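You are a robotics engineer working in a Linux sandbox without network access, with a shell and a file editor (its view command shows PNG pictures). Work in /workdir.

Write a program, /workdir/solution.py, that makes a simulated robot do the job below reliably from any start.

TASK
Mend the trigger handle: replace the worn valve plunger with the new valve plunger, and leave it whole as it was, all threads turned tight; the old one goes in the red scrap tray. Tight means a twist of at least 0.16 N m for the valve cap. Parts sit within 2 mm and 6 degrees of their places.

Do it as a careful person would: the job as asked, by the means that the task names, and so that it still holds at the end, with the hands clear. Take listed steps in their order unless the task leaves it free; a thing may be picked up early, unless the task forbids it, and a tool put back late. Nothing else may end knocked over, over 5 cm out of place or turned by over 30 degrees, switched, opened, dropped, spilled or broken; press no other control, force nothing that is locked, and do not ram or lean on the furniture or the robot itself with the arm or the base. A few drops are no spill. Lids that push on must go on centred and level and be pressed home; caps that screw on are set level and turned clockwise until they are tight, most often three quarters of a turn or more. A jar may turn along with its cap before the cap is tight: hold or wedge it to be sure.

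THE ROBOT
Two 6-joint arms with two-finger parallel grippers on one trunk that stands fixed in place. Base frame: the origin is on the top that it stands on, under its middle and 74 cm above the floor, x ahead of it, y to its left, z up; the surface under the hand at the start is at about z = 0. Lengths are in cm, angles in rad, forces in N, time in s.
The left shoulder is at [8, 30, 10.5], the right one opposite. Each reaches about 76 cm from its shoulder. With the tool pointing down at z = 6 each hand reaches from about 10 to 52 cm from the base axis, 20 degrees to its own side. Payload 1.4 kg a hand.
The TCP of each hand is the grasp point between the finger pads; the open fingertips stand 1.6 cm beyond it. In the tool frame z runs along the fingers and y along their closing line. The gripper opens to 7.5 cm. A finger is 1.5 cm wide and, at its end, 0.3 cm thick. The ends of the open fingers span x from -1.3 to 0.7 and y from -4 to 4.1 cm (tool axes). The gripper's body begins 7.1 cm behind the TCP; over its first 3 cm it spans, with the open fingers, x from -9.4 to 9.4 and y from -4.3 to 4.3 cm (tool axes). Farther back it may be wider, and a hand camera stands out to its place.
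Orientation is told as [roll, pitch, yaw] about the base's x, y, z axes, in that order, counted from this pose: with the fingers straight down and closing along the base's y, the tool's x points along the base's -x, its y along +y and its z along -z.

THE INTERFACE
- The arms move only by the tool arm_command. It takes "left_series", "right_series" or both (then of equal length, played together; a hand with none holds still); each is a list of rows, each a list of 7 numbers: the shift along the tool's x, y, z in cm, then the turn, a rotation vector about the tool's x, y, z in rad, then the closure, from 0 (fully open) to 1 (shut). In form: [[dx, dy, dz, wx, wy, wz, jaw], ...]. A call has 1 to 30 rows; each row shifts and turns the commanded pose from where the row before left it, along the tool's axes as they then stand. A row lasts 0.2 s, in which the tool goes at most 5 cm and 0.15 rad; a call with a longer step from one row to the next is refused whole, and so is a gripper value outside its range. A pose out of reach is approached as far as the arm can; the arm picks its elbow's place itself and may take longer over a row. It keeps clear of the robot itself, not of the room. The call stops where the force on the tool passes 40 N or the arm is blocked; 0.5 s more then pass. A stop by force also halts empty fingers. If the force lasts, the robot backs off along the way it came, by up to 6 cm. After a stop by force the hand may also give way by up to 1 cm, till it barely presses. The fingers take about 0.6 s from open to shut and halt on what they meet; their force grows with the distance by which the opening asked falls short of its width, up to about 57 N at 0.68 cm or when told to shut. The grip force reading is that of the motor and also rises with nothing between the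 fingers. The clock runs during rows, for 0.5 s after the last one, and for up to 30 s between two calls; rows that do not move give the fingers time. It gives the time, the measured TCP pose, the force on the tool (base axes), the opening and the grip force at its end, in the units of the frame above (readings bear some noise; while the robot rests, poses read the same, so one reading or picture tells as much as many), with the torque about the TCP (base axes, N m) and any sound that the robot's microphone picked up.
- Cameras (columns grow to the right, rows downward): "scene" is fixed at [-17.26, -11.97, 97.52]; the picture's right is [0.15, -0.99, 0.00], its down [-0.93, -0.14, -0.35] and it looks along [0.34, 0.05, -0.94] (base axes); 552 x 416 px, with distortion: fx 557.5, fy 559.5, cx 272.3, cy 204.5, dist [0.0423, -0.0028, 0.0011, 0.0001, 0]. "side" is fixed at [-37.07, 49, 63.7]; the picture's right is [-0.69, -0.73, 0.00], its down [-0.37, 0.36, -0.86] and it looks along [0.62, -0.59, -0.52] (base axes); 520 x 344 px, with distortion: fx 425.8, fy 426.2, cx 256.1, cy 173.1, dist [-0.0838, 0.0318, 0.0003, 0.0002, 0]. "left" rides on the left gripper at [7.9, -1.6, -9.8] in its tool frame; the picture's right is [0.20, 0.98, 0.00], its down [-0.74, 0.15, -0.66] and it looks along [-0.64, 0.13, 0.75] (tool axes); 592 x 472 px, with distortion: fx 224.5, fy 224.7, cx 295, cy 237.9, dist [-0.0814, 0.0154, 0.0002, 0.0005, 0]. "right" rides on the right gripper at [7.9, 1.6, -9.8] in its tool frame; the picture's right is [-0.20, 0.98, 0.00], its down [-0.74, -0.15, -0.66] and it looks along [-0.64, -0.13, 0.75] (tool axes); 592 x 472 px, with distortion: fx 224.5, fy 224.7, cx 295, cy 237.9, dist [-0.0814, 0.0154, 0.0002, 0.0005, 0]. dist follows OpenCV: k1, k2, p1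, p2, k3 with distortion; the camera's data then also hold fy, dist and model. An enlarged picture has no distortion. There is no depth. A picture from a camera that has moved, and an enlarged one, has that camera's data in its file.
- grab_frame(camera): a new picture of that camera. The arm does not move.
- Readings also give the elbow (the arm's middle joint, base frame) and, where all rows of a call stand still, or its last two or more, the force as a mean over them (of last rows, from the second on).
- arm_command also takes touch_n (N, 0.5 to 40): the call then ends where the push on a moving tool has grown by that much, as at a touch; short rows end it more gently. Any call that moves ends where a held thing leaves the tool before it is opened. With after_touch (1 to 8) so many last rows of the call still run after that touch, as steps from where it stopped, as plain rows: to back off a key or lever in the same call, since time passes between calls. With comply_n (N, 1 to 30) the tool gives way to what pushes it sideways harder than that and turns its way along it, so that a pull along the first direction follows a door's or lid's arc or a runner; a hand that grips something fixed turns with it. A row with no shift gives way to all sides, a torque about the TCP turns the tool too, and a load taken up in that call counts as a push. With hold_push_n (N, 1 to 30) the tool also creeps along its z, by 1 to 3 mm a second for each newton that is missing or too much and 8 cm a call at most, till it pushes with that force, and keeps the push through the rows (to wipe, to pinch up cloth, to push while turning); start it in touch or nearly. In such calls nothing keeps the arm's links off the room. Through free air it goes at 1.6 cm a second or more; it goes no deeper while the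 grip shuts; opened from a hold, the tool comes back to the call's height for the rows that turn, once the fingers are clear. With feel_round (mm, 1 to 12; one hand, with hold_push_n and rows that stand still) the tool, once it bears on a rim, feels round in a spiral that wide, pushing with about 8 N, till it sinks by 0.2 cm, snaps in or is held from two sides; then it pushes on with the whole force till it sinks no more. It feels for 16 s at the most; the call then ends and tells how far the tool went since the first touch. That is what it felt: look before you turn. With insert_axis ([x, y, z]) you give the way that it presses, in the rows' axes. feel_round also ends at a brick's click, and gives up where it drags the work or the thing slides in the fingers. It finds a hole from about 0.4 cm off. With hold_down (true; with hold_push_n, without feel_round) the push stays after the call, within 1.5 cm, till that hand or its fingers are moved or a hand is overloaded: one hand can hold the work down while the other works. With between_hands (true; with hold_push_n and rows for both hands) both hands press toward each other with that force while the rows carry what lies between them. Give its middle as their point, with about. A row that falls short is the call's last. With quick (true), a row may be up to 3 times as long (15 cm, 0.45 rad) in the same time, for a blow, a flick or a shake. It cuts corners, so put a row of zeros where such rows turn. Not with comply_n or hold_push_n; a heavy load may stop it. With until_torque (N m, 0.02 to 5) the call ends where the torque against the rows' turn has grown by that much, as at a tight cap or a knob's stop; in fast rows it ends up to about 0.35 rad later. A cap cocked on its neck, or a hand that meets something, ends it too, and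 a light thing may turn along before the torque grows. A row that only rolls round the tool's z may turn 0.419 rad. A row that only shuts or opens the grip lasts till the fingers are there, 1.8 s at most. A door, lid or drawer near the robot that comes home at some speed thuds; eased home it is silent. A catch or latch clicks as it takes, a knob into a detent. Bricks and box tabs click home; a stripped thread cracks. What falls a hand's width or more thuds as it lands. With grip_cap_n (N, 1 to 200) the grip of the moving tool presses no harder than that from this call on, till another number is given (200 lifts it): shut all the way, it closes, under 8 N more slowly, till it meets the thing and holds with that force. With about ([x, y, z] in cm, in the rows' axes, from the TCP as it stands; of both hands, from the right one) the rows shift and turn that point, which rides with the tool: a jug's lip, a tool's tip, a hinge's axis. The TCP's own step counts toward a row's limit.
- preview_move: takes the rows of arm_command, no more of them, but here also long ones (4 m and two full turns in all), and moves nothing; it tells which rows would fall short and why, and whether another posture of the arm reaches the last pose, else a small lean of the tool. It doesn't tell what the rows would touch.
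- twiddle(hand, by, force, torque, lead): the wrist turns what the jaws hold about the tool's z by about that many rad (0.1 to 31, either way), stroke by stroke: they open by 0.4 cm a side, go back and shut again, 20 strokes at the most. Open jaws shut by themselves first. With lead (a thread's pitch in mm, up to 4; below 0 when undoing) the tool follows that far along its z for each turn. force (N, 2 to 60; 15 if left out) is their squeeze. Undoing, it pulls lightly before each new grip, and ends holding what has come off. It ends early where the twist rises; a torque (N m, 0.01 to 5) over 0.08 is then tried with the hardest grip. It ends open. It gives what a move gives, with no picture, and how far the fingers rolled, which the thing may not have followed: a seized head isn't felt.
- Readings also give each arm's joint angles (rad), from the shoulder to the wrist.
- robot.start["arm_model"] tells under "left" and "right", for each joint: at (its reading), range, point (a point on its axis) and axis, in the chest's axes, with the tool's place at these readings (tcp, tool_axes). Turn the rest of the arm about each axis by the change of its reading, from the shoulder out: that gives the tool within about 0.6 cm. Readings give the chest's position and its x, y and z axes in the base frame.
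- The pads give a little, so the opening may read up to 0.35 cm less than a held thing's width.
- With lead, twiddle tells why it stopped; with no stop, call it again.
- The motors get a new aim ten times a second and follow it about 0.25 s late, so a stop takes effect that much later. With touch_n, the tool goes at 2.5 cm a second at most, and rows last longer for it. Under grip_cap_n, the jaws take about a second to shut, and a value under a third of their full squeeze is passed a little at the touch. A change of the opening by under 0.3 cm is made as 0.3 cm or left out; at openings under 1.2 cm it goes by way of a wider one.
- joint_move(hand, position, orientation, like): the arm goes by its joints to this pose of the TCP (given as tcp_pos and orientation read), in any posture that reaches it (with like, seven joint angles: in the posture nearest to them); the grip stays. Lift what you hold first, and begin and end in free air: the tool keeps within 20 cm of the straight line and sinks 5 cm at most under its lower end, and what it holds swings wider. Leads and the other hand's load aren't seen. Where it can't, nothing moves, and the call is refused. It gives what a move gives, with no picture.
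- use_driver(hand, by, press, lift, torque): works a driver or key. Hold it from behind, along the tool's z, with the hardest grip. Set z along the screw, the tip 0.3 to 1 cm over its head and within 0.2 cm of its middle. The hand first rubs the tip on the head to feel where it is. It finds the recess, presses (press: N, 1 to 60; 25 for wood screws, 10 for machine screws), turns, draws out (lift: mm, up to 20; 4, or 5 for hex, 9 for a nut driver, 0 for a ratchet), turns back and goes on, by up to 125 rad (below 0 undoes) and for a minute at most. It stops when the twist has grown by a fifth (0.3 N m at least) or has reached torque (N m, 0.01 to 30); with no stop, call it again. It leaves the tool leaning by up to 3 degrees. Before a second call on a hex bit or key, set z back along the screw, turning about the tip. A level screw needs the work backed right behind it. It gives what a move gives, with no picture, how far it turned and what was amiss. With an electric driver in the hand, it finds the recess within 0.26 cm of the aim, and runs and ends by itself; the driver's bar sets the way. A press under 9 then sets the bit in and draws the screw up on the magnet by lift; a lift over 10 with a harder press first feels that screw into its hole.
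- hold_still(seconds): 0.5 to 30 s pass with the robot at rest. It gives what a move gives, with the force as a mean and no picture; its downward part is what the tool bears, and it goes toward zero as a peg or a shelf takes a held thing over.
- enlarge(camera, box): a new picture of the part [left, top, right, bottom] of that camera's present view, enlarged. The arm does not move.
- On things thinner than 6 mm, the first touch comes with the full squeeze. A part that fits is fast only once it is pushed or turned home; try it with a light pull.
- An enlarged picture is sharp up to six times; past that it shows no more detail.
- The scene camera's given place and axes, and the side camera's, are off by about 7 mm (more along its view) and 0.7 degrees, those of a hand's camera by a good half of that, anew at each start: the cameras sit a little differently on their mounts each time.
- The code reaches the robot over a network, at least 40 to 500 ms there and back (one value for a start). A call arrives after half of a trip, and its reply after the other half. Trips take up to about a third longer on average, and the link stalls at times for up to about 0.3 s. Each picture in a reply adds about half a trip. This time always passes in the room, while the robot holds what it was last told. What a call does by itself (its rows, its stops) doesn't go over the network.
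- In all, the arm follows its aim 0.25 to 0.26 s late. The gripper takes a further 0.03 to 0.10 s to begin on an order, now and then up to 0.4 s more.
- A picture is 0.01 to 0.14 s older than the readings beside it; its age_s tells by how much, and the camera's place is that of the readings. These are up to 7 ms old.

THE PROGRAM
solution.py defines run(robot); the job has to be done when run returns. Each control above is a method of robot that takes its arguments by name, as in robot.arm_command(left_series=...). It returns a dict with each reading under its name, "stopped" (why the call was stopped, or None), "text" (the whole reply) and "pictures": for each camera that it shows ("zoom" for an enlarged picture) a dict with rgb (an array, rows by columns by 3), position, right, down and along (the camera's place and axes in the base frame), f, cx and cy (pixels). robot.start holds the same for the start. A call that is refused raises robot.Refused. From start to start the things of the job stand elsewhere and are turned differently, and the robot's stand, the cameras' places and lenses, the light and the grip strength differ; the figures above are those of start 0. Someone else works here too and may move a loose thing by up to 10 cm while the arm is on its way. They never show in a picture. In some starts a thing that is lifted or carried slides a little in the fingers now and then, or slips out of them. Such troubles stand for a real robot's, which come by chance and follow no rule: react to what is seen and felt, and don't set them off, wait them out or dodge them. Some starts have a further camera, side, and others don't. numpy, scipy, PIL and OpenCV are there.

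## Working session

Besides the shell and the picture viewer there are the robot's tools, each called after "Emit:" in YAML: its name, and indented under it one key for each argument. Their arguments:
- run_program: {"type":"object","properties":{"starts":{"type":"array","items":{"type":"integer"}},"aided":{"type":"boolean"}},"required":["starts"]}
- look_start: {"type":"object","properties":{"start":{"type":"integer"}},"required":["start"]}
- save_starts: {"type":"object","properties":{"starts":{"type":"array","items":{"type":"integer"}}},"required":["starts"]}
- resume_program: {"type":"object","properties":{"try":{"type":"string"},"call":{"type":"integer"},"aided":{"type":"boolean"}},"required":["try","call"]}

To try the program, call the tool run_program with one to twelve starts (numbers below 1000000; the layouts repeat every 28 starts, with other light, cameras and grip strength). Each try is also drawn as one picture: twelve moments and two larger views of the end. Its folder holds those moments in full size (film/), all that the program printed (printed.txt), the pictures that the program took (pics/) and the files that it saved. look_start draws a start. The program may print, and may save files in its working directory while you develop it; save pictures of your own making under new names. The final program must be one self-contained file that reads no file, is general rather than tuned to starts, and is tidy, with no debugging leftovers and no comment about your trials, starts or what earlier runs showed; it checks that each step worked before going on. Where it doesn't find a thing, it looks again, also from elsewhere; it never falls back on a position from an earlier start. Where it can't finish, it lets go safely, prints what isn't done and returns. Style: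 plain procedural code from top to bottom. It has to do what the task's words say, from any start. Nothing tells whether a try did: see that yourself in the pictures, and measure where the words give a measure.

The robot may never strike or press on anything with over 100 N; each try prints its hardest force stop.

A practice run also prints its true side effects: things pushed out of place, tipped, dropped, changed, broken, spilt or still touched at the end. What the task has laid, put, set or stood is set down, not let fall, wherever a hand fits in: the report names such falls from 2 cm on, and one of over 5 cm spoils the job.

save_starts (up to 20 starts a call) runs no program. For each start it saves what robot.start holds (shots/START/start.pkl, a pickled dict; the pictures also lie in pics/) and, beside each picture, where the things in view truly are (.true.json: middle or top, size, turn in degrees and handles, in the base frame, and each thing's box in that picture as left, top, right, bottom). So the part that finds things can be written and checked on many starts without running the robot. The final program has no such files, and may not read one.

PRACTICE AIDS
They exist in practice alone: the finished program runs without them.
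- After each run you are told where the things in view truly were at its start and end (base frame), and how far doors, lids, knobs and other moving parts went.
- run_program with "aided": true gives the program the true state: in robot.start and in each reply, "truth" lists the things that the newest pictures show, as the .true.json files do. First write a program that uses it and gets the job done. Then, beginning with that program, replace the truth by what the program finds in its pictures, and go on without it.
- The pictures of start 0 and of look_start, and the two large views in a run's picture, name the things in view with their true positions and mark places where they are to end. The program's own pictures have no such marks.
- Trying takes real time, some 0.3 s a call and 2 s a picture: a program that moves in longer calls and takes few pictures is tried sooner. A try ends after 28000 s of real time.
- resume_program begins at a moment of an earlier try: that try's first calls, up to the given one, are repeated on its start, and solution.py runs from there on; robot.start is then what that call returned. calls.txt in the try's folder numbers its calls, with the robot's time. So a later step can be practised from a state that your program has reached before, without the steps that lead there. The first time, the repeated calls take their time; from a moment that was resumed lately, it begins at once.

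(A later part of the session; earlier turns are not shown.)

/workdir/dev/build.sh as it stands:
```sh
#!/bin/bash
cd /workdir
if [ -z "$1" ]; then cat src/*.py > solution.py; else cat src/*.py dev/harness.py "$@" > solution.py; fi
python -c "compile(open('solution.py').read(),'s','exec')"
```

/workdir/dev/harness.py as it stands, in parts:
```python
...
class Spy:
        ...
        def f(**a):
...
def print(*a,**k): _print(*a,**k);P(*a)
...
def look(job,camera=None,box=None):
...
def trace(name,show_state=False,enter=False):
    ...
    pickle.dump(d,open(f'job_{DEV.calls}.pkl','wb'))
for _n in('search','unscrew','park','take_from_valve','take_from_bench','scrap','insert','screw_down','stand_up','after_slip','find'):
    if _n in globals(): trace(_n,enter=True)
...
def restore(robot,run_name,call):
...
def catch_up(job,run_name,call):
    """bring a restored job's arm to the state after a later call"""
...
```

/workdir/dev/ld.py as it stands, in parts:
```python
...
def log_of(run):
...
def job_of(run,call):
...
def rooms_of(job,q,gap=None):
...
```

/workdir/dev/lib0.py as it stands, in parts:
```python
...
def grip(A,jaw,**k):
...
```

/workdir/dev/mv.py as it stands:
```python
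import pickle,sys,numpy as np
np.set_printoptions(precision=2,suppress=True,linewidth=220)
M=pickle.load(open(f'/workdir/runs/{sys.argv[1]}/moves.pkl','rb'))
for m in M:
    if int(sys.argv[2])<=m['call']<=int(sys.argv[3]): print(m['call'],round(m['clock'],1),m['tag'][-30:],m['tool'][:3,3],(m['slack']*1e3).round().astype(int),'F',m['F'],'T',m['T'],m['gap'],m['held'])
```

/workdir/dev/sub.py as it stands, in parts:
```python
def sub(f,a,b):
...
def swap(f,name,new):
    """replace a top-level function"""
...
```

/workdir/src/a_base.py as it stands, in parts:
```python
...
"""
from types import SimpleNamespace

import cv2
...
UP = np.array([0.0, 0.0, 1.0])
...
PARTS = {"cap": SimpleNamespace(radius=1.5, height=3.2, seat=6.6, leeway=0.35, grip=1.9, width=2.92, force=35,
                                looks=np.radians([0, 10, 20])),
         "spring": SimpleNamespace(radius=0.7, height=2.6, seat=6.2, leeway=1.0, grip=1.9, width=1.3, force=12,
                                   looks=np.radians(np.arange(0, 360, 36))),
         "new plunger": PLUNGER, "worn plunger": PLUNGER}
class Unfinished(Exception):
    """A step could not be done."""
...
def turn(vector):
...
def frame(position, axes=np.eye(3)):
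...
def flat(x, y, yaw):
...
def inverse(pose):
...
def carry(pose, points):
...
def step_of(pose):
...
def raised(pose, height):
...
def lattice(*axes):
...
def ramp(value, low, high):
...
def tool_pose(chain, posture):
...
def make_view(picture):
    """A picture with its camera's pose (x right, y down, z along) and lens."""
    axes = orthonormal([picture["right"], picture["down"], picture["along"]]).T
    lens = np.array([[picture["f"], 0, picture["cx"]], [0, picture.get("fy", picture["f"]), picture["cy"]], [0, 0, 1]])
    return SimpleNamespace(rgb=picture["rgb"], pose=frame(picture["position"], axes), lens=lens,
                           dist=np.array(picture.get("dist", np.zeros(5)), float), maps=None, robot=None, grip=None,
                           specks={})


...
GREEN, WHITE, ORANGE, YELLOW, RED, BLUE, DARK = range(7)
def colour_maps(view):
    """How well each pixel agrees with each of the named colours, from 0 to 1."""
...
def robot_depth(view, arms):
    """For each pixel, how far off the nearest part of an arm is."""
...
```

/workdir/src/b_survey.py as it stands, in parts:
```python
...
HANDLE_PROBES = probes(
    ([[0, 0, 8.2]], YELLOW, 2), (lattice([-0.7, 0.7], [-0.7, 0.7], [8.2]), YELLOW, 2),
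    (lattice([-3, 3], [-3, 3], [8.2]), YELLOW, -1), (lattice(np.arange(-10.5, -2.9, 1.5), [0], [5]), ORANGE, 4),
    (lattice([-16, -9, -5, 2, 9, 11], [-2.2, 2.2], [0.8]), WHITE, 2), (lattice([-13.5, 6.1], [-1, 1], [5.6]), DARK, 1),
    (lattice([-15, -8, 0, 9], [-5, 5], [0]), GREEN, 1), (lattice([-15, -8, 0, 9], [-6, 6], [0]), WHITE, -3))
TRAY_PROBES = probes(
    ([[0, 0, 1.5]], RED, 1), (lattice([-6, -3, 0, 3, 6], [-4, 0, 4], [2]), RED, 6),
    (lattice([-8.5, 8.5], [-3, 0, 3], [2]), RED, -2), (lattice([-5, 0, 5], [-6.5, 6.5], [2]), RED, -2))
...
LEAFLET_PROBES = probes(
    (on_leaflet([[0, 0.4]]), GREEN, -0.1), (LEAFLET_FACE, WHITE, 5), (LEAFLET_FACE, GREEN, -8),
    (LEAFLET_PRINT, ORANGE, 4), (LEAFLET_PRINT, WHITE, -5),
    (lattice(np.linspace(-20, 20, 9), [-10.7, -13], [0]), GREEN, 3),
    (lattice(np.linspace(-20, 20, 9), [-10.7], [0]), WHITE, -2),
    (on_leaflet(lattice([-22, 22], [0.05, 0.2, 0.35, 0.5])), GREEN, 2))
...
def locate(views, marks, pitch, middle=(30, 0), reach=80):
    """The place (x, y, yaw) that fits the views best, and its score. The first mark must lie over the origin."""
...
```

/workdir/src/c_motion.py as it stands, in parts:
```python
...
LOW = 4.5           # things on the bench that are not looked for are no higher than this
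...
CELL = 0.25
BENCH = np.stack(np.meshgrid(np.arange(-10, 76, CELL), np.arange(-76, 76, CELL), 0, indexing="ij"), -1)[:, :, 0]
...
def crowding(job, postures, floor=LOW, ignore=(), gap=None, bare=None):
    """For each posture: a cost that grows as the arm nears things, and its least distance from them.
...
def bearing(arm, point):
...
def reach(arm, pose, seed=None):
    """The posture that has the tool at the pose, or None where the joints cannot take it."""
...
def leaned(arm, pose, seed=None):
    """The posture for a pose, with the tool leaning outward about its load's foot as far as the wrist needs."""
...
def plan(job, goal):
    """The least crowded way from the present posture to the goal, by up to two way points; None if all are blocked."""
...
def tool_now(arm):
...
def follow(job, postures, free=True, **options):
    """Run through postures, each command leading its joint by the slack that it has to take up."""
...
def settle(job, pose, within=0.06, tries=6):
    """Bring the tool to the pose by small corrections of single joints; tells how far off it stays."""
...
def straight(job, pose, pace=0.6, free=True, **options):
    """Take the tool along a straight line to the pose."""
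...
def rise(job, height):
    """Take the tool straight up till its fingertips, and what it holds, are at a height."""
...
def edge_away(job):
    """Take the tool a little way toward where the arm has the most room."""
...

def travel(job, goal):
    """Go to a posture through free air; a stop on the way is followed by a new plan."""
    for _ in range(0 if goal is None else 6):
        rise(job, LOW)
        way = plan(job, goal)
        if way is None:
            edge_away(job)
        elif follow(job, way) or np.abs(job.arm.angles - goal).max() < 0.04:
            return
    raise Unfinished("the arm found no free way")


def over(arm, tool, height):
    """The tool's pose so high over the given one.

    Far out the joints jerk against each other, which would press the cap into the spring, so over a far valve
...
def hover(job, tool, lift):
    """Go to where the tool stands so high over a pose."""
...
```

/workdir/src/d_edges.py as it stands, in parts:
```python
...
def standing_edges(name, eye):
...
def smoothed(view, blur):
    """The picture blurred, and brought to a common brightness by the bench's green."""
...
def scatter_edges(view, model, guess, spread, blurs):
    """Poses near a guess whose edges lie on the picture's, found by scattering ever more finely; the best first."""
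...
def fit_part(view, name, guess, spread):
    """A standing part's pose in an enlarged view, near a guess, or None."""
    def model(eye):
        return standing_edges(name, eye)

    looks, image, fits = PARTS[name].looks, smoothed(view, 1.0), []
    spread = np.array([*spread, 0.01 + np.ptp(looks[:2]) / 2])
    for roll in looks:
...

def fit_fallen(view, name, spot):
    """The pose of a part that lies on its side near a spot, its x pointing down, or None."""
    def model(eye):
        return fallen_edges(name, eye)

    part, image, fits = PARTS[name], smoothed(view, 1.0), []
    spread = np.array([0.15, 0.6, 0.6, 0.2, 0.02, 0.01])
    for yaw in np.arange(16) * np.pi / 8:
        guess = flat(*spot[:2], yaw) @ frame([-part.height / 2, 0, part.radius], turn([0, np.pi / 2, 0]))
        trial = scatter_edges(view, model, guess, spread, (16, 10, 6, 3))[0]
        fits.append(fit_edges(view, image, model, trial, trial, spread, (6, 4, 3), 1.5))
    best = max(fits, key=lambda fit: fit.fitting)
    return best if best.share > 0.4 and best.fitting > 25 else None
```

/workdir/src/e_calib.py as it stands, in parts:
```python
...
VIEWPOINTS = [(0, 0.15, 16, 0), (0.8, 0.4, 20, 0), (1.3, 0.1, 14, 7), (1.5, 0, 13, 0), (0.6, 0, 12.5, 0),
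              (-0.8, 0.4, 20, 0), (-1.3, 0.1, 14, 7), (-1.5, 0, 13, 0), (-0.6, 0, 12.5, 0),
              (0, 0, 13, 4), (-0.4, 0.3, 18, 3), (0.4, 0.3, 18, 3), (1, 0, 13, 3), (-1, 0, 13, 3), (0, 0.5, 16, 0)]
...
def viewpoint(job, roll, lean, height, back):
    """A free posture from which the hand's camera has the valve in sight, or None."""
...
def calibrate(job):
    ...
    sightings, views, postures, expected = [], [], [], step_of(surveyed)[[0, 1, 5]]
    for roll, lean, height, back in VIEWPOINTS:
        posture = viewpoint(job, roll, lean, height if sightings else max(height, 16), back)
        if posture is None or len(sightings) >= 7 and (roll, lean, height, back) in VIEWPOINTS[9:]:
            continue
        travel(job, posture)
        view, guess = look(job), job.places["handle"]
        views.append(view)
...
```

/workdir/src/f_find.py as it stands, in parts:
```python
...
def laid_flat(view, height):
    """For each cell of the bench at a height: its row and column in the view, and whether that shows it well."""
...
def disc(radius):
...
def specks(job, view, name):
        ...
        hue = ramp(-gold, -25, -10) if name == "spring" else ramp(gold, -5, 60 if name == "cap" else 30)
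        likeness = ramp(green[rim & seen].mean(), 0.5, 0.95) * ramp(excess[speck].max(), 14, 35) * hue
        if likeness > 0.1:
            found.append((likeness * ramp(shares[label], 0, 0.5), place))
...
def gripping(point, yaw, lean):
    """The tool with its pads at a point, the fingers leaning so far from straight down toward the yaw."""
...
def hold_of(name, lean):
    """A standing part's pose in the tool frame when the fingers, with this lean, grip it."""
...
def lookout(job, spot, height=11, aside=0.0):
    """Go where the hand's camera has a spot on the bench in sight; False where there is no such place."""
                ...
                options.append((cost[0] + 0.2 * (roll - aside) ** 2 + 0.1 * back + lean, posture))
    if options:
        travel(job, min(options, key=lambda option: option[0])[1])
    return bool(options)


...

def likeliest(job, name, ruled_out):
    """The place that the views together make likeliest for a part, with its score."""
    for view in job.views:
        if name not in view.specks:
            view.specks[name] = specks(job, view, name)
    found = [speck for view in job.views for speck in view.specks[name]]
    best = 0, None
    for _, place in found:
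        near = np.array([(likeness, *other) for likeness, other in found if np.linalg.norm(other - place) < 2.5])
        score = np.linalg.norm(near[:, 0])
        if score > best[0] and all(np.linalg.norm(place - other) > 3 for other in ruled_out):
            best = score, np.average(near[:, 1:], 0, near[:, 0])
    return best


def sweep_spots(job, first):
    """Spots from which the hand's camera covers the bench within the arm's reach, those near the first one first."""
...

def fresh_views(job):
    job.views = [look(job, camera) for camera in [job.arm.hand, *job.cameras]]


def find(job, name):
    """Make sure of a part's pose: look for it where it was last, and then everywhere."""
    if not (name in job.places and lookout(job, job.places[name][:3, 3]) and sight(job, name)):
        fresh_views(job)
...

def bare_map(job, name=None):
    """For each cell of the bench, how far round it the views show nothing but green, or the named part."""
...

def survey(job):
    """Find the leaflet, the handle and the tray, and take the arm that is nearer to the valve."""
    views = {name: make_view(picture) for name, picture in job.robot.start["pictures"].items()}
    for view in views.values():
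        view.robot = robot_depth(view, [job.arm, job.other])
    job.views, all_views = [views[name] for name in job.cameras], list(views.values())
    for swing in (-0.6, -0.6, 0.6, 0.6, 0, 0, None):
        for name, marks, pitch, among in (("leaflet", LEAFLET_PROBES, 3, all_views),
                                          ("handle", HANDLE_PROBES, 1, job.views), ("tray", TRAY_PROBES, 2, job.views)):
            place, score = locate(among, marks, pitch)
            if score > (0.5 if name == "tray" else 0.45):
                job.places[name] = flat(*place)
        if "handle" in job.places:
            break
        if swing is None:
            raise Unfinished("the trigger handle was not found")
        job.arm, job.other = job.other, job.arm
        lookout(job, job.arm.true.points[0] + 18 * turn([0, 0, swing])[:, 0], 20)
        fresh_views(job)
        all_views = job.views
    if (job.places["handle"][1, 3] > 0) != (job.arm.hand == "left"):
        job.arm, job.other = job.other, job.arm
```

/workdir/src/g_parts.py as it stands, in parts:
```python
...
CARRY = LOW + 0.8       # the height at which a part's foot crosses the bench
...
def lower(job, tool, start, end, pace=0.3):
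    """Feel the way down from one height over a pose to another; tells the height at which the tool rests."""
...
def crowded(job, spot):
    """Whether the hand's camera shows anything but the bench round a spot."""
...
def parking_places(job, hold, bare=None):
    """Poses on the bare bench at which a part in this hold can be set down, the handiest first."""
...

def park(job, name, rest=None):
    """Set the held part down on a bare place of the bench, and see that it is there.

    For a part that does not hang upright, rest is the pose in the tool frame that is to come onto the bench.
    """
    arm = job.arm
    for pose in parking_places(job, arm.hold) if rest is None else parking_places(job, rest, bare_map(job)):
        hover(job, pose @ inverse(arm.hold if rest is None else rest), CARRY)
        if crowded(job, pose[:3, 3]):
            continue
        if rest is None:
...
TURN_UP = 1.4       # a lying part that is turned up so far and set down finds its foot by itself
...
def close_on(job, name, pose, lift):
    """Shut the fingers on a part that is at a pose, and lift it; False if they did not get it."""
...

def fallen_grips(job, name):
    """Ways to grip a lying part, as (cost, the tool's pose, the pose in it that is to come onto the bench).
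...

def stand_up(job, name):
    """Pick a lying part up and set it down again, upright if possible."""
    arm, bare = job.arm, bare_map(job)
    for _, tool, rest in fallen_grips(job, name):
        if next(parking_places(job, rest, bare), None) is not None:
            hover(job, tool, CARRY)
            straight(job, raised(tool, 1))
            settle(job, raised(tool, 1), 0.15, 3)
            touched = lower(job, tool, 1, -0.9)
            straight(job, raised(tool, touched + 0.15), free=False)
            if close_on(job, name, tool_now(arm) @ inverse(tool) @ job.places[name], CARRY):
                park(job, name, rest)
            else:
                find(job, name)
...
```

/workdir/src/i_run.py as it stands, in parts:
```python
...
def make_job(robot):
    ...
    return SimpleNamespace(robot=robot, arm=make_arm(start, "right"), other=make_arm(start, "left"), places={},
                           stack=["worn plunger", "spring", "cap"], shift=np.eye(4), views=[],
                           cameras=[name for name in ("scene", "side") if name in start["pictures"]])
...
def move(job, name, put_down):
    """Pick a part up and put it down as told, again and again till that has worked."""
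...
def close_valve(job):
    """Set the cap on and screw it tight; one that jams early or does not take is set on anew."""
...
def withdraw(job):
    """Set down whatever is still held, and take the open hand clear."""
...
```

```bash
cd /workdir; cat > /tmp/e4.py <<'E'
exec(open('/workdir/dev/sub.py').read())
sub('a','from types import SimpleNamespace\n','from itertools import islice\nfrom types import SimpleNamespace\n')
sub('a','''maps=None, robot=None, grip=None,
                           specks={})''','''maps=None, robot=None, grip=None,
                           specks={}, bare=None)''')
swap('f','likeliest','''
def likeliest(job, name, ruled_out):
    """The place that the recent views together make likeliest for a part, with its score."""
    found, best = [], (0, None)
    for view in job.views[job.recent:]:
        if name not in view.specks:
            view.specks[name] = specks(job, view, name)
        found += view.specks[name]
    for _, place in found:
        near = np.array([(likeness, *other) for likeness, other in found if np.linalg.norm(other - place) < 2.5])
        score = np.linalg.norm(near[:, 0])
        if score > best[0] and all(np.linalg.norm(place - other) > 3 for other in ruled_out):
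            best = score, np.average(near[:, 1:], 0, near[:, 0])
    return best
''')
swap('f','fresh_views','''
def fresh_views(job):
    """New views from all cameras; from now on the older ones only tell where the bench is bare."""
    job.recent = len(job.views)
    job.views += [look(job, camera) for camera in [job.arm.hand, *job.cameras]]
    return job.views[job.recent:]
''')
sub('f','''        fresh_views(job)
        place, score = locate(job.views, TRAY_PROBES, 2)''','''        place, score = locate(fresh_views(job), TRAY_PROBES, 2)''')
swap('f','bare_map','''
def bare_map(job, spot=None):
    """For each cell of the bench, how far round it the views have shown green; close to a spot all counts as bare."""
    for view in job.views:
        if view.bare is None:
            row, column, seen = laid_flat(view, 0)
            view.bare = seen & (colour_maps(view)[row, column, GREEN] > 0.3)
    bare = np.any([view.bare for view in job.views], 0)
    if spot is not None:
        bare |= np.linalg.norm(BENCH - spot, axis=-1) < 4
    bare = cv2.morphologyEx(bare.astype(np.uint8), cv2.MORPH_CLOSE, disc(0.3))
    return cv2.distanceTransform(bare, cv2.DIST_L2, 5) * CELL
''')
swap('f','survey','''
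def survey(job):
    """Find the leaflet, the handle and the tray, and take the arm that is nearer to the valve."""
    views = {name: make_view(picture) for name, picture in job.robot.start["pictures"].items()}
    for view in views.values():
        view.robot = robot_depth(view, [job.arm, job.other])
    job.views = [views[name] for name in job.cameras]
    good_views, all_views = list(job.views), list(views.values())
    for swing in (-0.6, -0.6, 0.6, 0.6, 0, 0, None):
        for name, marks, pitch, among, least in (("leaflet", LEAFLET_PROBES, 3, all_views, 0.45),
                                                 ("handle", HANDLE_PROBES, 1, good_views, 0.45),
                                                 ("tray", TRAY_PROBES, 2, good_views, 0.5)):
            place, score = locate(among, marks, pitch)
            if score > least:
                job.places[name] = flat(*place)
        if "handle" in job.places:
            break
        if swing is None:
            raise Unfinished("the trigger handle was not found")
        job.arm, job.other = job.other, job.arm
        lookout(job, job.arm.true.points[0] + 18 * turn([0, 0, swing])[:, 0], 20)
        good_views = all_views = fresh_views(job)
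    if (job.places["handle"][1, 3] > 0) != (job.arm.hand == "left"):
        job.arm, job.other = job.other, job.arm
''')
sub('i','shift=np.eye(4), views=[],','shift=np.eye(4), views=[], recent=0,')
sub('g','''def park(job, name, rest=None):
    """Set the held part down on a bare place of the bench, and see that it is there.

    For a part that does not hang upright, rest is the pose in the tool frame that is to come onto the bench.
    """
    arm = job.arm
    for pose in parking_places(job, arm.hold) if rest is None else parking_places(job, rest, bare_map(job)):
''','''def park(job, name, rest=None, places=None):
    """Set the held part down on a bare place of the bench, and see that it is there.

    For a part that does not hang upright, rest is the pose in the tool frame that is to come onto one of the places.
    """
    arm = job.arm
    for pose in places or parking_places(job, arm.hold):
''')
swap('g','fallen_grips','''
def fallen_grips(job, name, lying):
    """Ways to grip a part that lies at a pose, the best first.

    Each has the tool's pose, the pose in its frame that is to come onto the bench, and whether the part then stands.
    Leaning fingers can turn it up; where they have no room, it can only be laid elsewhere.
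    """
    arm, part, found = job.arm, PARTS[name], []
    bare = bare_map(job, carry(lying, part.height / 2 * UP))
    for pose in [lying, lying @ frame(part.height * UP, turn([np.pi, 0, 0]))][:1 + (name == "spring")]:
        (x, y, _), to_foot = carry(pose, part.grip * UP), np.arctan2(-pose[1, 2], -pose[0, 2])
        for lean, yaw in lattice([-0.55, -0.45, -0.35, 0, 0.25, 0.6, 0.7, 0.8], [to_foot, to_foot + np.pi]):
            tool = gripping([x, y, max(part.radius, 0.6 * np.cos(lean) + 0.85 * abs(np.sin(lean)))], yaw, lean)
            low = reach(arm, tool)
            high = None if low is None else leaned(arm, raised(tool, CARRY), low)
            if high is None:
                continue
            cost, room = crowding(job, [low, high], -0.5, [name], part.width + 2.4, bare)
            if room.min() > 0.3:
                found.append((cost.sum() + 10 + abs(lean), tool, inverse(tool) @ flat(x, y, to_foot), False))
                if (lean > 0.5 and yaw == to_foot) or (lean < 0 and yaw != to_foot):
                    found.append((cost.sum() - abs(lean), tool, hold_of(name, lean - np.sign(lean) * TURN_UP), True))
    return [grip[1:] for grip in sorted(found, key=lambda grip: grip[0])]


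def plan_standing(job, name):
    """A grip on a lying part, and places where it will then stand, or lie so that it can be turned up."""
    lying, bare = job.places[name], bare_map(job)
    for tool, rest, stands in fallen_grips(job, name, lying)[:8]:
        places = (place for place in parking_places(job, rest, bare) if stands
                  or any(grip[2] for grip in fallen_grips(job, name, place @ inverse(tool @ rest) @ lying)))
        places = list(islice(places, 3))
        if places:
            return tool, rest, places
    raise Unfinished(f"the {name} has fallen where the hand cannot pick it up")
''')
swap('g','stand_up','''
def stand_up(job, name):
    """Pick a lying part up, with the fingertips just off the bench, and set it down again."""
    tool, rest, places = plan_standing(job, name)
    hover(job, tool, CARRY)
    straight(job, raised(tool, 1))
    settle(job, raised(tool, 1), 0.15, 3)
    straight(job, raised(tool, lower(job, tool, 1, -0.9) + 0.15), free=False)
    if close_on(job, name, tool_now(job.arm) @ inverse(tool) @ job.places[name], CARRY):
        park(job, name, rest, places)
    else:
        find(job, name)
''')
E
python /tmp/e4.py
cat >> dev/ld.py <<'E'
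def all_views(job,run,call):
    a=job.arm;keep=a.angles,a.gap,a.held;V=[]
    for e in log_of(run):
        if e['box'] is None and e['call']<=int(call):
            v=e['view'];a.angles=e['angles'];a.gap=e['gap'];a.held=None
            if e['cam']==a.hand: v.pose=tool_pose(a.true,a.angles)@a.camera
            v.robot=robot_depth(v,[a,job.other]);v.bare=None;V.append(v)
    a.angles,a.gap,a.held=keep
    for v in job.views: v.bare=None
    first=sorted(glob.glob(f'/workdir/runs/{run}/job_*.pkl'),key=lambda f:int(f.split('_')[-1][:-4]))[0]
    V0=pickle.load(open(first,'rb'))['views'][:2]
    for v in V0: v.bare=None
    job.views=V0+V;job.recent=0
E
cat > dev/t60.py <<'E'
exec(open('/workdir/dev/ld.py').read())
import re
rng=np.random.default_rng(0)
for r in sys.argv[1:]:
    T=open(f'/workdir/runs/{r}/trace.txt').read();c=re.findall(r'c(\d+)\] > take_from_bench',T)[0]
    job=job_of(r,c);all_views(job,r,c);arm=job.arm;arm.gap=3.5;out=[];t0=time.time()
    for name in('new plunger','spring','cap'):
      home=job.places[name];p=PARTS[name]
      for k in range(3):
        spot=home[:3,3]*[1,1,0]+rng.normal(size=3)*[1,1,0];pose=flat(*spot[:2],rng.uniform(0,6.3))@frame([-p.height/2,0,p.radius],turn([0,np.pi/2,0]));res=''
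        for step in range(3):
            job.places[name]=pose
            try: tool,rest,pl=plan_standing(job,name)
            except Unfinished: res+='X%d'%len(fallen_grips(job,name,pose));break
            got=pl[0]@inverse(tool@rest)@pose
            if abs(got[2,2])>.9: res+='U' if got[2,2]>0 or name=='spring' else 'D';break
            res+='r';pose=got
        out.append(res)
      job.places[name]=home;out.append('|')
    print(r,*out,round(time.time()-t0),flush=True)
E
(timeout 550 python dev/t60.py 021_start62 021_start154 021_start183 021_start271 018_start7 > /tmp/a.txt 2>&1 &) ; timeout 550 python dev/t60.py 021_start300 021_start329 018_start1 018_start2 018_start13; sleep 15; cat /tmp/a.txt
```

```text
021_start300 X0 U rU | U rrU U | rU rrU rU | 20
021_start329 rU rU U | U U U | U U U | 10
018_start1 U U U | U rU rU | U rU U | 14
018_start2 X0 X0 X0 | U rU rU | rrU rU rrU | 18
018_start13 rU U X0 | U rU U | rU rU rU | 11
021_start62 U rU U | U rrU U | rU U U | 9
021_start154 X0 X0 X0 | U U U | rU rU rU | 14
021_start183 U rU rU | U U rU | U rU rU | 12
021_start271 rU rU rU | U rU U | rU U U | 8
018_start7 rU U U | U U rU | U U rU | 8
```

```bash
cd /workdir; cat > dev/t62.py <<'E'
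exec(open('/workdir/dev/ld.py').read())
import re
for r in('021_start154','018_start2','021_start300','018_start13'):
    T=open(f'/workdir/runs/{r}/trace.txt').read();c=re.findall(r'c(\d+)\] > take_from_bench',T)[0]
    job=job_of(r,c);arm=job.arm;p=job.places['new plunger'][:3,3];print(r,p,np.linalg.norm((p-arm.true.points[0])[:2]))
    for lean in(0,.25,.45):
        s=[]
        for roll in np.linspace(-1.8,1.8,7):
            q=reach(arm,gripping(p*[1,1,0]+.75*UP,bearing(arm,p)+roll,lean))
            s.append('-' if q is None else f"{crowding(job,q,-.5,['new plunger'],3.2)[1][0]:.1f}"+min(rooms_of(job,q).items(),key=lambda kv:kv[1][0] if kv[0]!='new plunger' else 99)[0][:4])
        print(lean,*s)
E
python dev/t62.py
```

```text
021_start154 [19.26 15.47 -0.11] 20.254182281925985
0 -2.2hand -1.9hand -1.0hand -0.3hand 0.6hand 0.6hand -0.2hand
0.25 -1.3hand -1.3hand -1.1hand -1.0hand -0.1hand 0.4hand -0.4hand
0.45 - -0.7hand -1.1hand -0.9hand -0.8hand -0.7hand -
018_start2 [15.09  3.21  0.08] 28.660858777876346
0 0.0hand 0.6hand 0.6hand 0.6cap 0.6cap -0.0hand -0.9hand
0.25 -0.1hand 0.1hand 0.6hand 0.6hand 0.0hand -0.2post -0.8hand
0.45 -0.1hand -0.7hand -0.7hand 0.1hand -0.7hand -1.8post -
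021_start300 [22.25 -1.45  0.03] 35.308474054260024
0 0.6leaf 0.6hand 0.6hand 0.6hand 0.6leaf -0.3leaf 0.0leaf
0.25 -1.7leaf 0.6leaf 0.6hand 0.6hand 0.6hand 0.6leaf 0.6leaf
0.45 - 0.5leaf 0.5hand -0.8hand 0.5hand 0.5hand 0.5hand
018_start13 [ 44.84 -22.32  -0.09] 39.54924611411081
0 -2.1hand -0.8hand 0.1hand 0.6hand 0.6hand 0.6hand 0.2hand
0.25 -1.2hand -0.5hand -0.2hand 0.3hand 0.6hand 0.3valv -0.2hand
0.45 - -0.2hand -0.7hand -0.6hand 0.4hand -0.7hand -0.8hand
```

```bash
cd /workdir; cat > /tmp/e5.py <<'E'
exec(open('/workdir/dev/sub.py').read())
swap('g','fallen_grips','''
def fallen_grips(job, name, lying):
    """Ways to grip a part that lies at a pose, the best first; the fingers square up one that they take askew.

    Leaning fingers can turn it up; where they have no room, it can only be laid elsewhere. A grip has the tool's
    pose and, in its frame, the part's pose (hold) and the pose that is to come onto the bench (rest).
    """
    arm, part, grips = job.arm, PARTS[name], []
    bare = bare_map(job, carry(lying, part.height / 2 * UP))
    x, y, _ = carry(lying, part.grip * UP)
    ways = np.vstack([lattice([-0.55, -0.45, -0.35], [0], [np.pi]), lattice([0.6, 0.7, 0.8], [0], [0]),
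                      lattice([0, 0.25], [0, -0.45, 0.45], [0, np.pi])])
    for lean, skew, about_face in ways:
        pose = flat(x, y, skew) @ flat(-x, -y, 0) @ lying
        to_foot = np.arctan2(-pose[1, 2], -pose[0, 2])
        height = max(part.radius, 0.6 * np.cos(lean) + 0.85 * abs(np.sin(lean)))
        tool, stands = gripping([x, y, height], to_foot + about_face, lean), abs(lean) > 0.3
        low = reach(arm, tool)
        high = None if low is None else leaned(arm, raised(tool, CARRY), low)
        if high is not None:
            cost, room = crowding(job, [low, high], -0.5, [name], part.width + 2.4, bare if stands else None)
            rest = hold_of(name, lean - np.sign(lean) * TURN_UP) if stands else inverse(tool) @ flat(x, y, to_foot)
            if room.min() > 0.3:
                grips.append(SimpleNamespace(tool=tool, hold=inverse(tool) @ pose, rest=rest, stands=stands,
                                             cost=cost.sum() + (-abs(lean) if stands else 10 + lean + 3 * abs(skew))))
    return sorted(grips, key=lambda grip: grip.cost)
''')
swap('g','plan_standing','''
def plan_standing(job, name):
    """A grip on a lying part, and places where it will then stand, or lie so that it can be turned up."""
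    bare = bare_map(job)
    for grip in fallen_grips(job, name, job.places[name])[:8]:
        places = (place for place in parking_places(job, grip.rest, bare) if grip.stands
                  or any(later.stands for later in fallen_grips(job, name, place @ inverse(grip.rest) @ grip.hold)))
        places = list(islice(places, 3))
        if places:
            return grip, places
    raise Unfinished(f"the {name} has fallen where the hand cannot pick it up")
''')
swap('g','stand_up','''
def stand_up(job, name):
    """Pick a lying part up, with the fingertips just off the bench, and set it down again."""
    grip, places = plan_standing(job, name)
    hover(job, grip.tool, CARRY)
    straight(job, raised(grip.tool, 1))
    settle(job, raised(grip.tool, 1), 0.15, 3)
    straight(job, raised(grip.tool, lower(job, grip.tool, 1, -0.9) + 0.15), free=False)
    if close_on(job, name, tool_now(job.arm) @ grip.hold, CARRY):
        park(job, name, grip.rest, places)
    else:
        find(job, name)
''')
s=open('/workdir/dev/t60.py').read().replace('tool,rest,pl=plan','g,pl=plan').replace('pl[0]@inverse(tool@rest)@pose','pl[0]@inverse(g.rest)@g.hold');open('/workdir/dev/t60.py','w').write(s)
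E
python /tmp/e5.py
cat > dev/x6.py <<'E'
def _run(robot):
    job=restore(robot,'028_start13',157);catch_up(job,'028_start13',231);arm=job.arm;arm.held=None;arm.jaw=round(1-arm.gap/7.5,3)
    for v in job.views: v.bare=None
    job.recent=0;job.stack=[];job.places={k:v for k,v in job.places.items() if k not in PARTS}
    for n,p in {'spring':[29,-27.5],'worn plunger':[27,-36.6],'cap':[21.8,-13],'new plunger':[37,-35.3]}.items(): job.places[n]=frame([*p,0])
    try:
        for n in PARTS: find(job,n)
        move(job,'worn plunger',scrap);move(job,'new plunger',insert);move(job,'spring',insert);close_valve(job)
    except Unfinished as e: print('STOP',e)
    withdraw(job)
E
dev/build.sh dev/x6.py; (timeout 550 python dev/t60.py 021_start62 021_start154 021_start183 021_start271 018_start7 > /tmp/a.txt 2>&1 &) ; timeout 550 python dev/t60.py 021_start300 021_start329 018_start1 018_start2 018_start13; sleep 10; cat /tmp/a.txt
```

```text
021_start300 rU U rU | X0 rU U | rU rrU rrU | 17
021_start329 rU rU U | U U U | U U U | 13
018_start1 U U U | U rU rU | U rU U | 12
018_start2 X0 rU rU | U rU rrU | rrU rU rrU | 28
018_start13 rU U X0 | U rU U | rU rU rU | 12
021_start62 U rU U | U rrr rU | rU U U | 21
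021_start154 X0 X0 X0 | U U U | rU rU rU | 15
021_start183 U rU rU | U rU rU | U rU rU | 13
021_start271 rU rU rU | rrU rrU rU | rU U U | 21
018_start7 rU U U | U rU rU | U U rU | 9
```

Emit:
resume_program:
  try: "028_start13"
  call: 231
  aided: true

```text
start 13: the program ran to its end; ended at 600 s after 71 calls; force stops 0; side effects: none; picture: runs/029_start13/film.png
truly, at the start (base frame, cm): new valve plunger middle [45.1, -22.8, 2.3], turned -139.0 degrees; valve cap middle [39.2, -24.4, 7.6], turned 135.0 degrees; red scrap tray top [60.5, -31.2, 0.4], turned 98.0 degrees; red scrap tray middle [60.5, -31.2, 1.5], turned 98.0 degrees; leaflet middle [24.3, -55.1, 13.3], turned 140.0 degrees; spares board middle [24.4, -6.0, 0.8], turned 135.0 degrees
truly, at the end (base frame, cm): new valve plunger middle [37.9, -36.1, 0.7], turned -103.0 degrees; valve spring middle [29.8, -29.7, 0.7], turned 98.0 degrees; valve cap middle [20.9, -14.1, 1.5], turned -78.0 degrees; worn valve plunger middle [27.9, -35.9, 0.7], turned 71.0 degrees; red scrap tray top [60.5, -31.2, 0.4], turned 98.0 degrees; leaflet middle [24.3, -55.1, 13.3], turned 140.0 degrees; red scrap tray middle [60.5, -31.2, 1.5], turned 98.0 degrees; spares board middle [24.4, -6.0, 0.8], turned 135.0 degrees
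STOP the arm found no free way
```

```bash
cd /workdir; cut -c1-220 runs/029_start13/trace.txt
```

```text
[459s c157] restored, off by [  6.25 -19.91  -1.12]
[459s c231] > find cap
[463s c232]   travel  -> None tcp [ 21.65 -12.79  11.16] tilt[-0.2  0.9] slack [  5  17 -16   4  -5 -20] gap 5.02
[463s c232]  lookout [ 21.8 -13.    0. ] -> True 
[463s c233]   fit cap NONE TRUE [20.9, -14.1, 1.5] tilt 90 z [0.0, 3.1]
[463s c235]   fit cap NONE TRUE [20.9, -14.1, 1.5] tilt 90 z [0.0, 3.1]
[463s c235]   fallen cap share 0.73 at [ 22.09 -13.64   1.77] tilt[-55.9 -12.5] TRUE [20.9, -14.1, 1.5] tilt 90 z [0.0, 3.1]
[463s c235]  sight cap -> True 
[463s c235] find cap -> None 
[463s c235] > find spring
[471s c236]   travel  -> None tcp [ 29.2 -27.3  11. ] tilt[ 0.3 -0.4] slack [-10   5 -11   7   9   3] gap 5.02
[471s c236]  lookout [ 29.  -27.5   0. ] -> True 
[471s c237]   fit spring NONE TRUE [29.8, -29.7, 0.7] tilt 90 z [-0.3, 1.6]
[471s c239]   fit spring NONE TRUE [29.8, -29.7, 0.7] tilt 90 z [-0.3, 1.6]
[471s c239]   fallen spring share 0.44 at [ 31.28 -29.44  -0.15] tilt[-56.7  -8.2] TRUE [29.8, -29.7, 0.7] tilt 90 z [-0.3, 1.6]
[471s c239]  sight spring -> True 
[471s c239] find spring -> None 
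[471s c239] > find new plunger
[479s c240]   travel  -> None tcp [ 36.97 -35.35  10.98] tilt[0.4 0.1] slack [ -2  17 -26  14 -15 -20] gap 5.02
[479s c240]  lookout [ 37.  -35.3   0. ] -> True 
[479s c241]   fit new plunger NONE TRUE [37.9, -36.1, 0.7] tilt 90 z [-0.3, 1.7]
[479s c243]   fit new plunger NONE TRUE [37.9, -36.1, 0.7] tilt 90 z [-0.3, 1.7]
[479s c243]   fallen new plunger share 0.52 at [ 30.08 -36.32   0.51] tilt[-53.8  19.1] TRUE [37.9, -36.1, 0.7] tilt 90 z [-0.3, 1.7]
[479s c243]  sight new plunger -> True 
[479s c243] find new plunger -> None 
[479s c243] > find worn plunger
[486s c244]   travel  -> None tcp [ 26.87 -36.76  10.99] tilt[-0.3 -0.1] slack [  5 -17  23 -24   8  17] gap 5.02
[486s c244]  lookout [ 27.  -36.6   0. ] -> True 
[486s c245]   fit worn plunger NONE TRUE [27.9, -35.9, 0.7] tilt 90 z [-0.2, 1.7]
[486s c246]  sight worn plunger -> False 
[486s c249]  > search worn plunger
[490s c250]    travel  -> None tcp [ 36.83 -36.62  11.07] tilt[-0.   0.1] slack [  6  17 -22   9 -16   7] gap 5.02
[490s c250]   lookout [ 36.88 -36.62   0.  ] 11 0 -> True 
[490s c251]    fit worn plunger NONE TRUE [27.9, -35.9, 0.7] tilt 90 z [-0.2, 1.7]
[490s c253]    fit worn plunger NONE TRUE [27.9, -35.9, 0.7] tilt 90 z [-0.2, 1.7]
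[490s c253]    fallen worn plunger NOT TRUE [27.9, -35.9, 0.7] tilt 90 z [-0.2, 1.7]
[490s c253]   sight worn plunger -> False 
[499s c254]    travel  -> None tcp [ 36.89 -36.76  10.6 ] tilt[-0.5  0.1] slack [  9 -28  20 -18  -5 -25] gap 5.02
[499s c254]   lookout [ 36.88 -36.62   0.  ] 11 1.40 -> True 
[499s c255]    fit worn plunger NONE TRUE [27.9, -35.9, 0.7] tilt 90 z [-0.2, 1.7]
[499s c257]    fit worn plunger NONE TRUE [27.9, -35.9, 0.7] tilt 90 z [-0.2, 1.7]
[499s c257]    fallen worn plunger NOT TRUE [27.9, -35.9, 0.7] tilt 90 z [-0.2, 1.7]
[499s c257]   sight worn plunger -> False 
[507s c258]    travel  -> None tcp [ 32.93 -37.12  15.13] tilt[-0.1 -0.2] slack [ -4 -30 -11   2  10  18] gap 5.02
[507s c258]   lookout [ 32.85 -37.2    0.  ] 15 -> True 
[510s c260]    travel  -> None tcp [ 18.5  -35.41  15.16] tilt[ 0.5 -0.2] slack [-20 -14  17   2 -13  -1] gap 5.02
[510s c260]   lookout [ 18.44 -35.76   0.  ] 15 -> True 
[513s c263]    travel  -> None tcp [ 24.45 -40.35  14.64] tilt[-0.4  0.3] slack [-13   5 -20 -12 -16  13] gap 5.02
[513s c263]   lookout [ 24.63 -50.31   0.  ] 15 -> True 
[517s c265]    travel  -> None tcp [ 55.59 -37.01  11.27] tilt[22.4 -3. ] slack [ -3   7  -3 -23  -4 -28] gap 5.02
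[517s c265]   lookout [ 55.76 -37.96   0.  ] 11 0 -> True 
[517s c266]    fit worn plunger NONE TRUE [27.9, -35.9, 0.7] tilt 90 z [-0.2, 1.7]
[517s c267]   sight worn plunger -> False 
[523s c268]    travel  -> None tcp [ 55.34 -38.5   11.11] tilt[14.4 -2.6] slack [ 11  15   6   7  17 -20] gap 5.02
[523s c268]   lookout [ 55.76 -37.96   0.  ] 11 1.40 -> True 
[523s c269]    fit worn plunger NONE TRUE [27.9, -35.9, 0.7] tilt 90 z [-0.2, 1.7]
[523s c271]    fit worn plunger NONE TRUE [27.9, -35.9, 0.7] tilt 90 z [-0.2, 1.7]
[523s c271]    fallen worn plunger NOT TRUE [27.9, -35.9, 0.7] tilt 90 z [-0.2, 1.7]
[523s c272]    fit worn plunger NONE TRUE [27.9, -35.9, 0.7] tilt 90 z [-0.2, 1.7]
[523s c272]    fallen worn plunger NOT TRUE [27.9, -35.9, 0.7] tilt 90 z [-0.2, 1.7]
[523s c272]   sight worn plunger -> False 
[535s c273]    travel  -> None tcp [ 18.71 -22.99  15.1 ] tilt[0.1 0.6] slack [ 12 -20  24   9 -10  23] gap 5.02
[535s c273]   lookout [ 18.44 -23.16   0.  ] 15 -> True 
[540s c276]    travel  -> None tcp [ 53.82 -26.72  10.98] tilt[18.4  0.8] slack [  1  20 -27 -12  12  -9] gap 5.02
[540s c276]   lookout [ 54.16 -26.25   0.  ] 11 0 -> True 
[540s c277]    fit worn plunger NONE TRUE [27.9, -35.9, 0.7] tilt 90 z [-0.2, 1.7]
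[540s c279]    fit worn plunger NONE TRUE [27.9, -35.9, 0.7] tilt 90 z [-0.2, 1.7]
[540s c279]    fallen worn plunger NOT TRUE [27.9, -35.9, 0.7] tilt 90 z [-0.2, 1.7]
[540s c279]   sight worn plunger -> False 
[548s c280]    travel  -> None tcp [ 60.93 -38.75   9.56] tilt[33.8 -5.3] slack [  6 -41  27 -34 -11 -10] gap 5.02
[548s c280]   lookout [ 61.98 -38.63   0.  ] 11 0 -> True 
[548s c281]    fit worn plunger NONE TRUE [27.9, -35.9, 0.7] tilt 90 z [-0.2, 1.7]
[548s c282]   sight worn plunger -> False 
[553s c283]    travel  -> None tcp [ 32.76 -22.08  15.13] tilt[ 0.1 -0. ] slack [ 14 -27  23   9  16  18] gap 5.02
[553s c283]   lookout [ 32.85 -21.72   0.  ] 15 -> True 
[558s c285]    travel  -> None tcp [ 58.82 -23.9   10.74] tilt[31.2  3. ] slack [ -7  25 -33 -17  10 -18] gap 5.02
[558s c285]   lookout [ 59.4  -24.12   0.  ] 11 0 -> True 
[558s c286]    fit worn plunger NONE TRUE [27.9, -35.9, 0.7] tilt 90 z [-0.2, 1.7]
[558s c287]   sight worn plunger -> False 
[563s c288]    travel  -> None tcp [ 59.39 -24.07  11.17] tilt[23.1  2.3] slack [ 10  21 -21  17  16 -19] gap 5.02
[563s c288]   lookout [ 59.4  -24.12   0.  ] 11 1.40 -> True 
[563s c289]    fit worn plunger NONE TRUE [27.9, -35.9, 0.7] tilt 90 z [-0.2, 1.7]
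[563s c290]   sight worn plunger -> False 
[563s c290]   lookout [  8.32 -43.25   0.  ] 15 -> False 
[568s c291]    travel  -> None tcp [ 43.42 -48.41  14.97] tilt[10.1 -5. ] slack [  1 -37 -12  12 -16  17] gap 5.02
[568s c291]   lookout [ 43.45 -48.35   0.  ] 15 -> True 
[571s c293]    travel  -> None tcp [ 47.35 -29.48  15.08] tilt[10.6  0.6] slack [ 11 -26  16  -9  -1  14] gap 5.02
[571s c293]   lookout [ 47.94 -29.46   0.  ] 15 -> True 
[599s c301] STOP the arm found no free way
[600s c302] END
```

```bash
cd /workdir; python dev/mv.py 029_start13 292 302 | cut -c1-170; cat > dev/t63.py <<'E'
exec(open('/workdir/dev/ld.py').read())
job=job_of('029_start13',249);arm=job.arm;job.places.pop('worn plunger',None)
M=[m for m in pickle.load(open('/workdir/runs/029_start13/moves.pkl','rb')) if m['call']<=293][-1];arm.angles=M['q']
print({k:step_of(v)[[0,1,5]] for k,v in job.places.items()})
def travel(job,q): print('   goal',q,tool_pose(arm.true,q)[:3,3],crowding(job,q),plan(job,q) is not None,rooms_of(job,q)['leaflet'])
for s in sweep_spots(job,np.array([27,-36.6,0]))[7:]: print(s);lookout(job,s,15)
E
python dev/t63.py
```

```text
293 571.2 find/search/lookout/travel [ 47.35 -29.48  15.08] [ 11 -26  16  -9  -1  14] F [-4.3  0.7 -4.7] T [-0.02 -0.07  0.02] 5.02 None
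296 577.9 find/search/lookout/travel [ 43.27 -33.24  17.11] [ -2 -29  17 -21 -12 -15] F [ 9.7 -0.2  5. ] T [-0.07  0.09 -0.08] 5.02 None
297 582.8 find/search/lookout/travel [ 39.21 -37.03  19.43] [ -3 -30  32   0 -14 -14] F [ 8.8 -1.   3.6] T [-0.07 -0.04 -0.09] 5.02 None
298 587.4 find/search/lookout/travel [ 34.99 -40.79  19.22] [ -3 -24  12 -18 -16 -17] F [ 6.9 -2.5  5. ] T [-0.06  0.16 -0.07] 5.02 None
299 592.1 find/search/lookout/travel [ 31.21 -44.78  19.32] [ -3 -30  26   3 -17 -15] F [ 6.5 -2.8  4.4] T [-0.11  0.   -0.1 ] 5.02 None
300 595.4 find/search/lookout/travel [ 31.13 -44.74  19.26] [  9 -27  19   4 -16 -12] F [ 6.  -3.8  4. ] T [-0.09  0.03 -0.11] 5.02 None
301 598.8 find/search/lookout/travel [ 31.14 -44.72  19.27] [ -1 -27  19   3 -16 -12] F [ 6.2 -3.5  4.3] T [-0.07  0.04 -0.09] 5.02 None
302 600.0  [ 31.13 -44.71  19.26] [ -1 -26  18   4 -16 -12] F [ 5.3 -3.1  5.4] T [-0.1  -0.01 -0.07] 5.02 None
{'leaflet': array([ 22.33, -55.14,   2.36]), 'handle': array([ 39.13, -24.14,   2.36]), 'tray': array([ 63.08, -32.7 ,   1.74]), 'spring': array([ 31.28, -29.44,  -2.13]), 'cap': array([ 22.09, -13.64,  -2.08]), 'new plunger': array([ 30.08, -36.32,   2.12])}
[ 47.94 -29.46   0.  ]
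   goal [-0.01  0.63  0.89  1.43  1.56  0.09] [ 47.74 -29.46  14.98] (array([0.04]), array([4.])) True (4.0, 0)
[ 10.7  -57.05   0.  ]
   goal [-1.62  0.06  1.65  1.41  1.56 -1.16] [  0.7  -57.05  15.  ] (array([0.32]), array([3.49])) False (3.5, 53)
[ 30.94 -63.21   0.  ]
   goal [-0.8   0.53  1.05  1.46  1.55  1.39] [ 37.77 -55.91  15.  ] (array([1.71]), array([1.25])) True (1.2, 64)
[  8.32 -15.66   0.  ]
   goal [ 1.38 -0.32  2.    1.46  1.55  0.08] [  8.32 -15.66  15.  ] (array([0.]), array([3.67])) True (7.5, 5)
[24.63 -8.61  0.  ]
   goal [0.83 0.21 1.51 1.43 1.55 0.09] [24.63 -8.61 15.  ] (array([0.]), array([5.62])) True (5.6, 0)
[ 43.45 -10.56   0.  ]
   goal [0.46 0.63 0.88 1.43 1.56 0.09] [ 43.27 -10.65  14.98] (array([0.01]), array([4.52])) True (4.5, 0)
[ 13.08 -70.85   0.  ]
   goal [-1.4   0.3   1.36  1.16  1.58 -0.54] [ 10.02 -68.27  15.  ] (array([0.23]), array([3.69])) False (3.7, 5)
[10.7  -1.87  0.  ]
   goal [1.39 0.21 1.51 1.43 1.55 0.09] [10.7  -1.87 15.  ] (array([0.]), array([5.29])) True (7.7, 0)
[30.94  4.29  0.  ]
   goal [0.92 0.63 0.88 1.43 1.55 0.09] [30.82  4.14 14.98] (array([0.]), array([5.95])) True (5.9, 0)
[13.08 11.93  0.  ]
   goal [1.39 0.63 0.88 1.43 1.55 0.09] [13.05 11.74 14.98] (array([0.32]), array([3.77])) True (7.7, 0)
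```

```bash
cd /workdir; cat > /tmp/e6.py <<'E'
exec(open('/workdir/dev/sub.py').read())
sub('a','from itertools import islice\n','from functools import partial\nfrom itertools import islice\n')
swap('c','travel','''
def travel(job, goal):
    """Go to a posture through free air, planning anew after a stop; False if there is no way."""
    for _ in range(0 if goal is None else 6):
        rise(job, LOW)
        way = plan(job, goal)
        if way is not None:
            if follow(job, way) or np.abs(job.arm.angles - goal).max() < 0.04:
                return True
        elif crowding(job, job.arm.angles)[0][0] > 0.5:
            edge_away(job)
        else:
            break
    return False
''')
swap('c','hover','''
def get_over(job, tool, lift):
    """Go to where the tool stands so high over a pose; False if there is no way."""
    return travel(job, leaned(job.arm, over(job.arm, tool, lift), leaned(job.arm, tool)))


def hover(job, tool, lift):
    if not get_over(job, tool, lift):
        raise Unfinished("the arm found no free way")
''')
sub('e','''        posture = viewpoint(job, roll, lean, height if sightings else max(height, 16), back)
        if posture is None or len(sightings) >= 7 and (roll, lean, height, back) in VIEWPOINTS[9:]:
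            continue
        travel(job, posture)
''','''        if count >= 9 and len(sightings) >= 7:
            break
        if not travel(job, viewpoint(job, roll, lean, height if sightings else max(height, 16), back)):
            continue
''')
sub('e','    for roll, lean, height, back in VIEWPOINTS:','    for count, (roll, lean, height, back) in enumerate(VIEWPOINTS):')
sub('f','''    if options:
        travel(job, min(options, key=lambda option: option[0])[1])
    return bool(options)
''','''    return any(travel(job, posture) for _, posture in sorted(options, key=lambda option: option[0])[:2])
''')
sub('g','''        hover(job, pose @ inverse(arm.hold if rest is None else rest), CARRY)
        if crowded(job, pose[:3, 3]):
''','''        if not get_over(job, pose @ inverse(arm.hold if rest is None else rest), CARRY) or crowded(job, pose[:3, 3]):
''')
sub('f','''        likeness = ramp(green[rim & seen].mean(), 0.5, 0.95) * ramp(excess[speck].max(), 14, 35) * hue
''','''        hue *= ramp(-colour_maps(view)[row[speck], column[speck], RED].mean(), -0.4, -0.1)
        likeness = ramp(green[rim & seen].mean(), 0.5, 0.95) * ramp(excess[speck].max(), 14, 35) * hue
''')
sub('d','''    def model(eye):
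        return standing_edges(name, eye)

    looks, image, fits = PARTS[name].looks, smoothed(view, 1.0), []
''','''    model, looks, image, fits = partial(standing_edges, name), PARTS[name].looks, smoothed(view, 1.0), []
''')
swap('d','fit_fallen','''
def fit_fallen(view, name, spot):
    """The pose of a part that lies on its side near a spot, or None; also None if the other plunger fits better."""
    model, part, image, fits = partial(fallen_edges, name), PARTS[name], smoothed(view, 1.0), []
    spread = np.array([0.15, 0.6, 0.6, 0.2, 0.02, 0.01])
    for yaw in np.arange(16) * np.pi / 8:
        guess = flat(*spot[:2], yaw) @ frame([-part.height / 2, 0, part.radius], turn([0, np.pi / 2, 0]))
        trial = scatter_edges(view, model, guess, spread, (16, 10, 6, 3))[0]
        fits.append(fit_edges(view, image, model, trial, trial, spread, (6, 4, 3), 1.5))
    best = max(fits, key=lambda fit: fit.fitting)
    twins = [fit_edges(view, image, partial(fallen_edges, other), best.pose, best.pose, spread, (4, 3), 1.5).fitting
             for other in PARTS if other != name and PARTS[other] is part]
    return best if best.share > 0.4 and best.fitting > max([25, *twins]) else None
''')
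E
python /tmp/e6.py; cat > dev/t64.py <<'E'
exec(open('/workdir/dev/ld.py').read())
_fe=fit_edges;last=[]
def fit_edges(*a):
    f=_fe(*a);last.append(f.fitting);return f
for e in log_of('028_start13'):
    if e['tag'].startswith('L') and 'plunger' in e['tag']:
        n=e['tag'][2:];v=e['view'];v.grip=e['camera'],e['gap'];o=[]
        for m in('new plunger','worn plunger'):
            last.clear();g=fit_fallen(v,m,e['places'][n][:3,3]);o.append((m[:4],g is not None,max(last[:-1]),last[-1]))
        print(n,*o)
job=job_of('029_start13',249);job.places.pop('new plunger');job.places.pop('worn plunger',None);a=job.arm
for e in log_of('029_start13'):
    if e['box'] is None and e['call']<262:
        v=e['view'];a.angles=e['angles'];v.robot=robot_depth(v,[a,job.other]);print(e['call'],e['cam'],[(round(float(s),2),p[:2].round(1).tolist()) for s,p in specks(job,v,'worn plunger')])
E
python dev/t64.py
```

```text
new plunger ('new ', True, 126, 66) ('worn', False, 63, 41)
new plunger ('new ', True, 143, 76) ('worn', False, 73, 41)
new plunger ('new ', True, 141, 92) ('worn', False, 95, 137)
new plunger ('new ', True, 138, 69) ('worn', False, 71, 128)
new plunger ('new ', True, 141, 70) ('worn', False, 65, 44)
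new plunger ('new ', True, 128, 82) ('worn', False, 82, 126)
worn plunger ('new ', False, 124, 136) ('worn', True, 138, 120)
worn plunger ('new ', False, 120, 149) ('worn', True, 145, 118)
worn plunger ('new ', False, 125, 143) ('worn', True, 140, 132)
worn plunger ('new ', False, 129, 131) ('worn', True, 145, 122)
worn plunger ('new ', False, 96, 157) ('worn', True, 156, 94)
worn plunger ('new ', False, 136, 146) ('worn', True, 140, 136)
234 right [(0.49, [19.8, -6.1]), (0.09, [23.8, -10.2]), (0.12, [26.0, -33.4]), (0.3, [27.4, -6.6]), (1.0, [36.6, -34.4])]
238 right [(0.07, [24.7, -10.9]), (0.94, [27.6, -35.0]), (0.22, [27.7, -7.1])]
242 right [(1.0, [28.3, -35.4]), (1.0, [37.7, -35.5])]
246 right [(0.85, [27.5, -35.6])]
247 right [(0.85, [27.5, -35.6])]
248 scene [(0.13, [26.5, -35.8]), (1.0, [36.9, -36.6])]
249 side [(0.25, [29.8, -36.6]), (0.06, [30.0, -7.4]), (0.78, [39.7, -36.8])]
252 right [(1.0, [28.3, -35.5]), (1.0, [37.5, -35.6])]
256 right [(0.32, [21.8, -17.0]), (0.09, [25.5, -12.7]), (0.97, [28.4, -36.3]), (1.0, [37.8, -36.4])]
259 right [(0.97, [27.9, -35.7]), (1.0, [37.2, -35.7])]
261 right []
```

```bash
cd /workdir; dev/build.sh dev/x6.py; awk 'length>120{print FILENAME": "FNR}' src/*.py
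```

```text
(no output)
```

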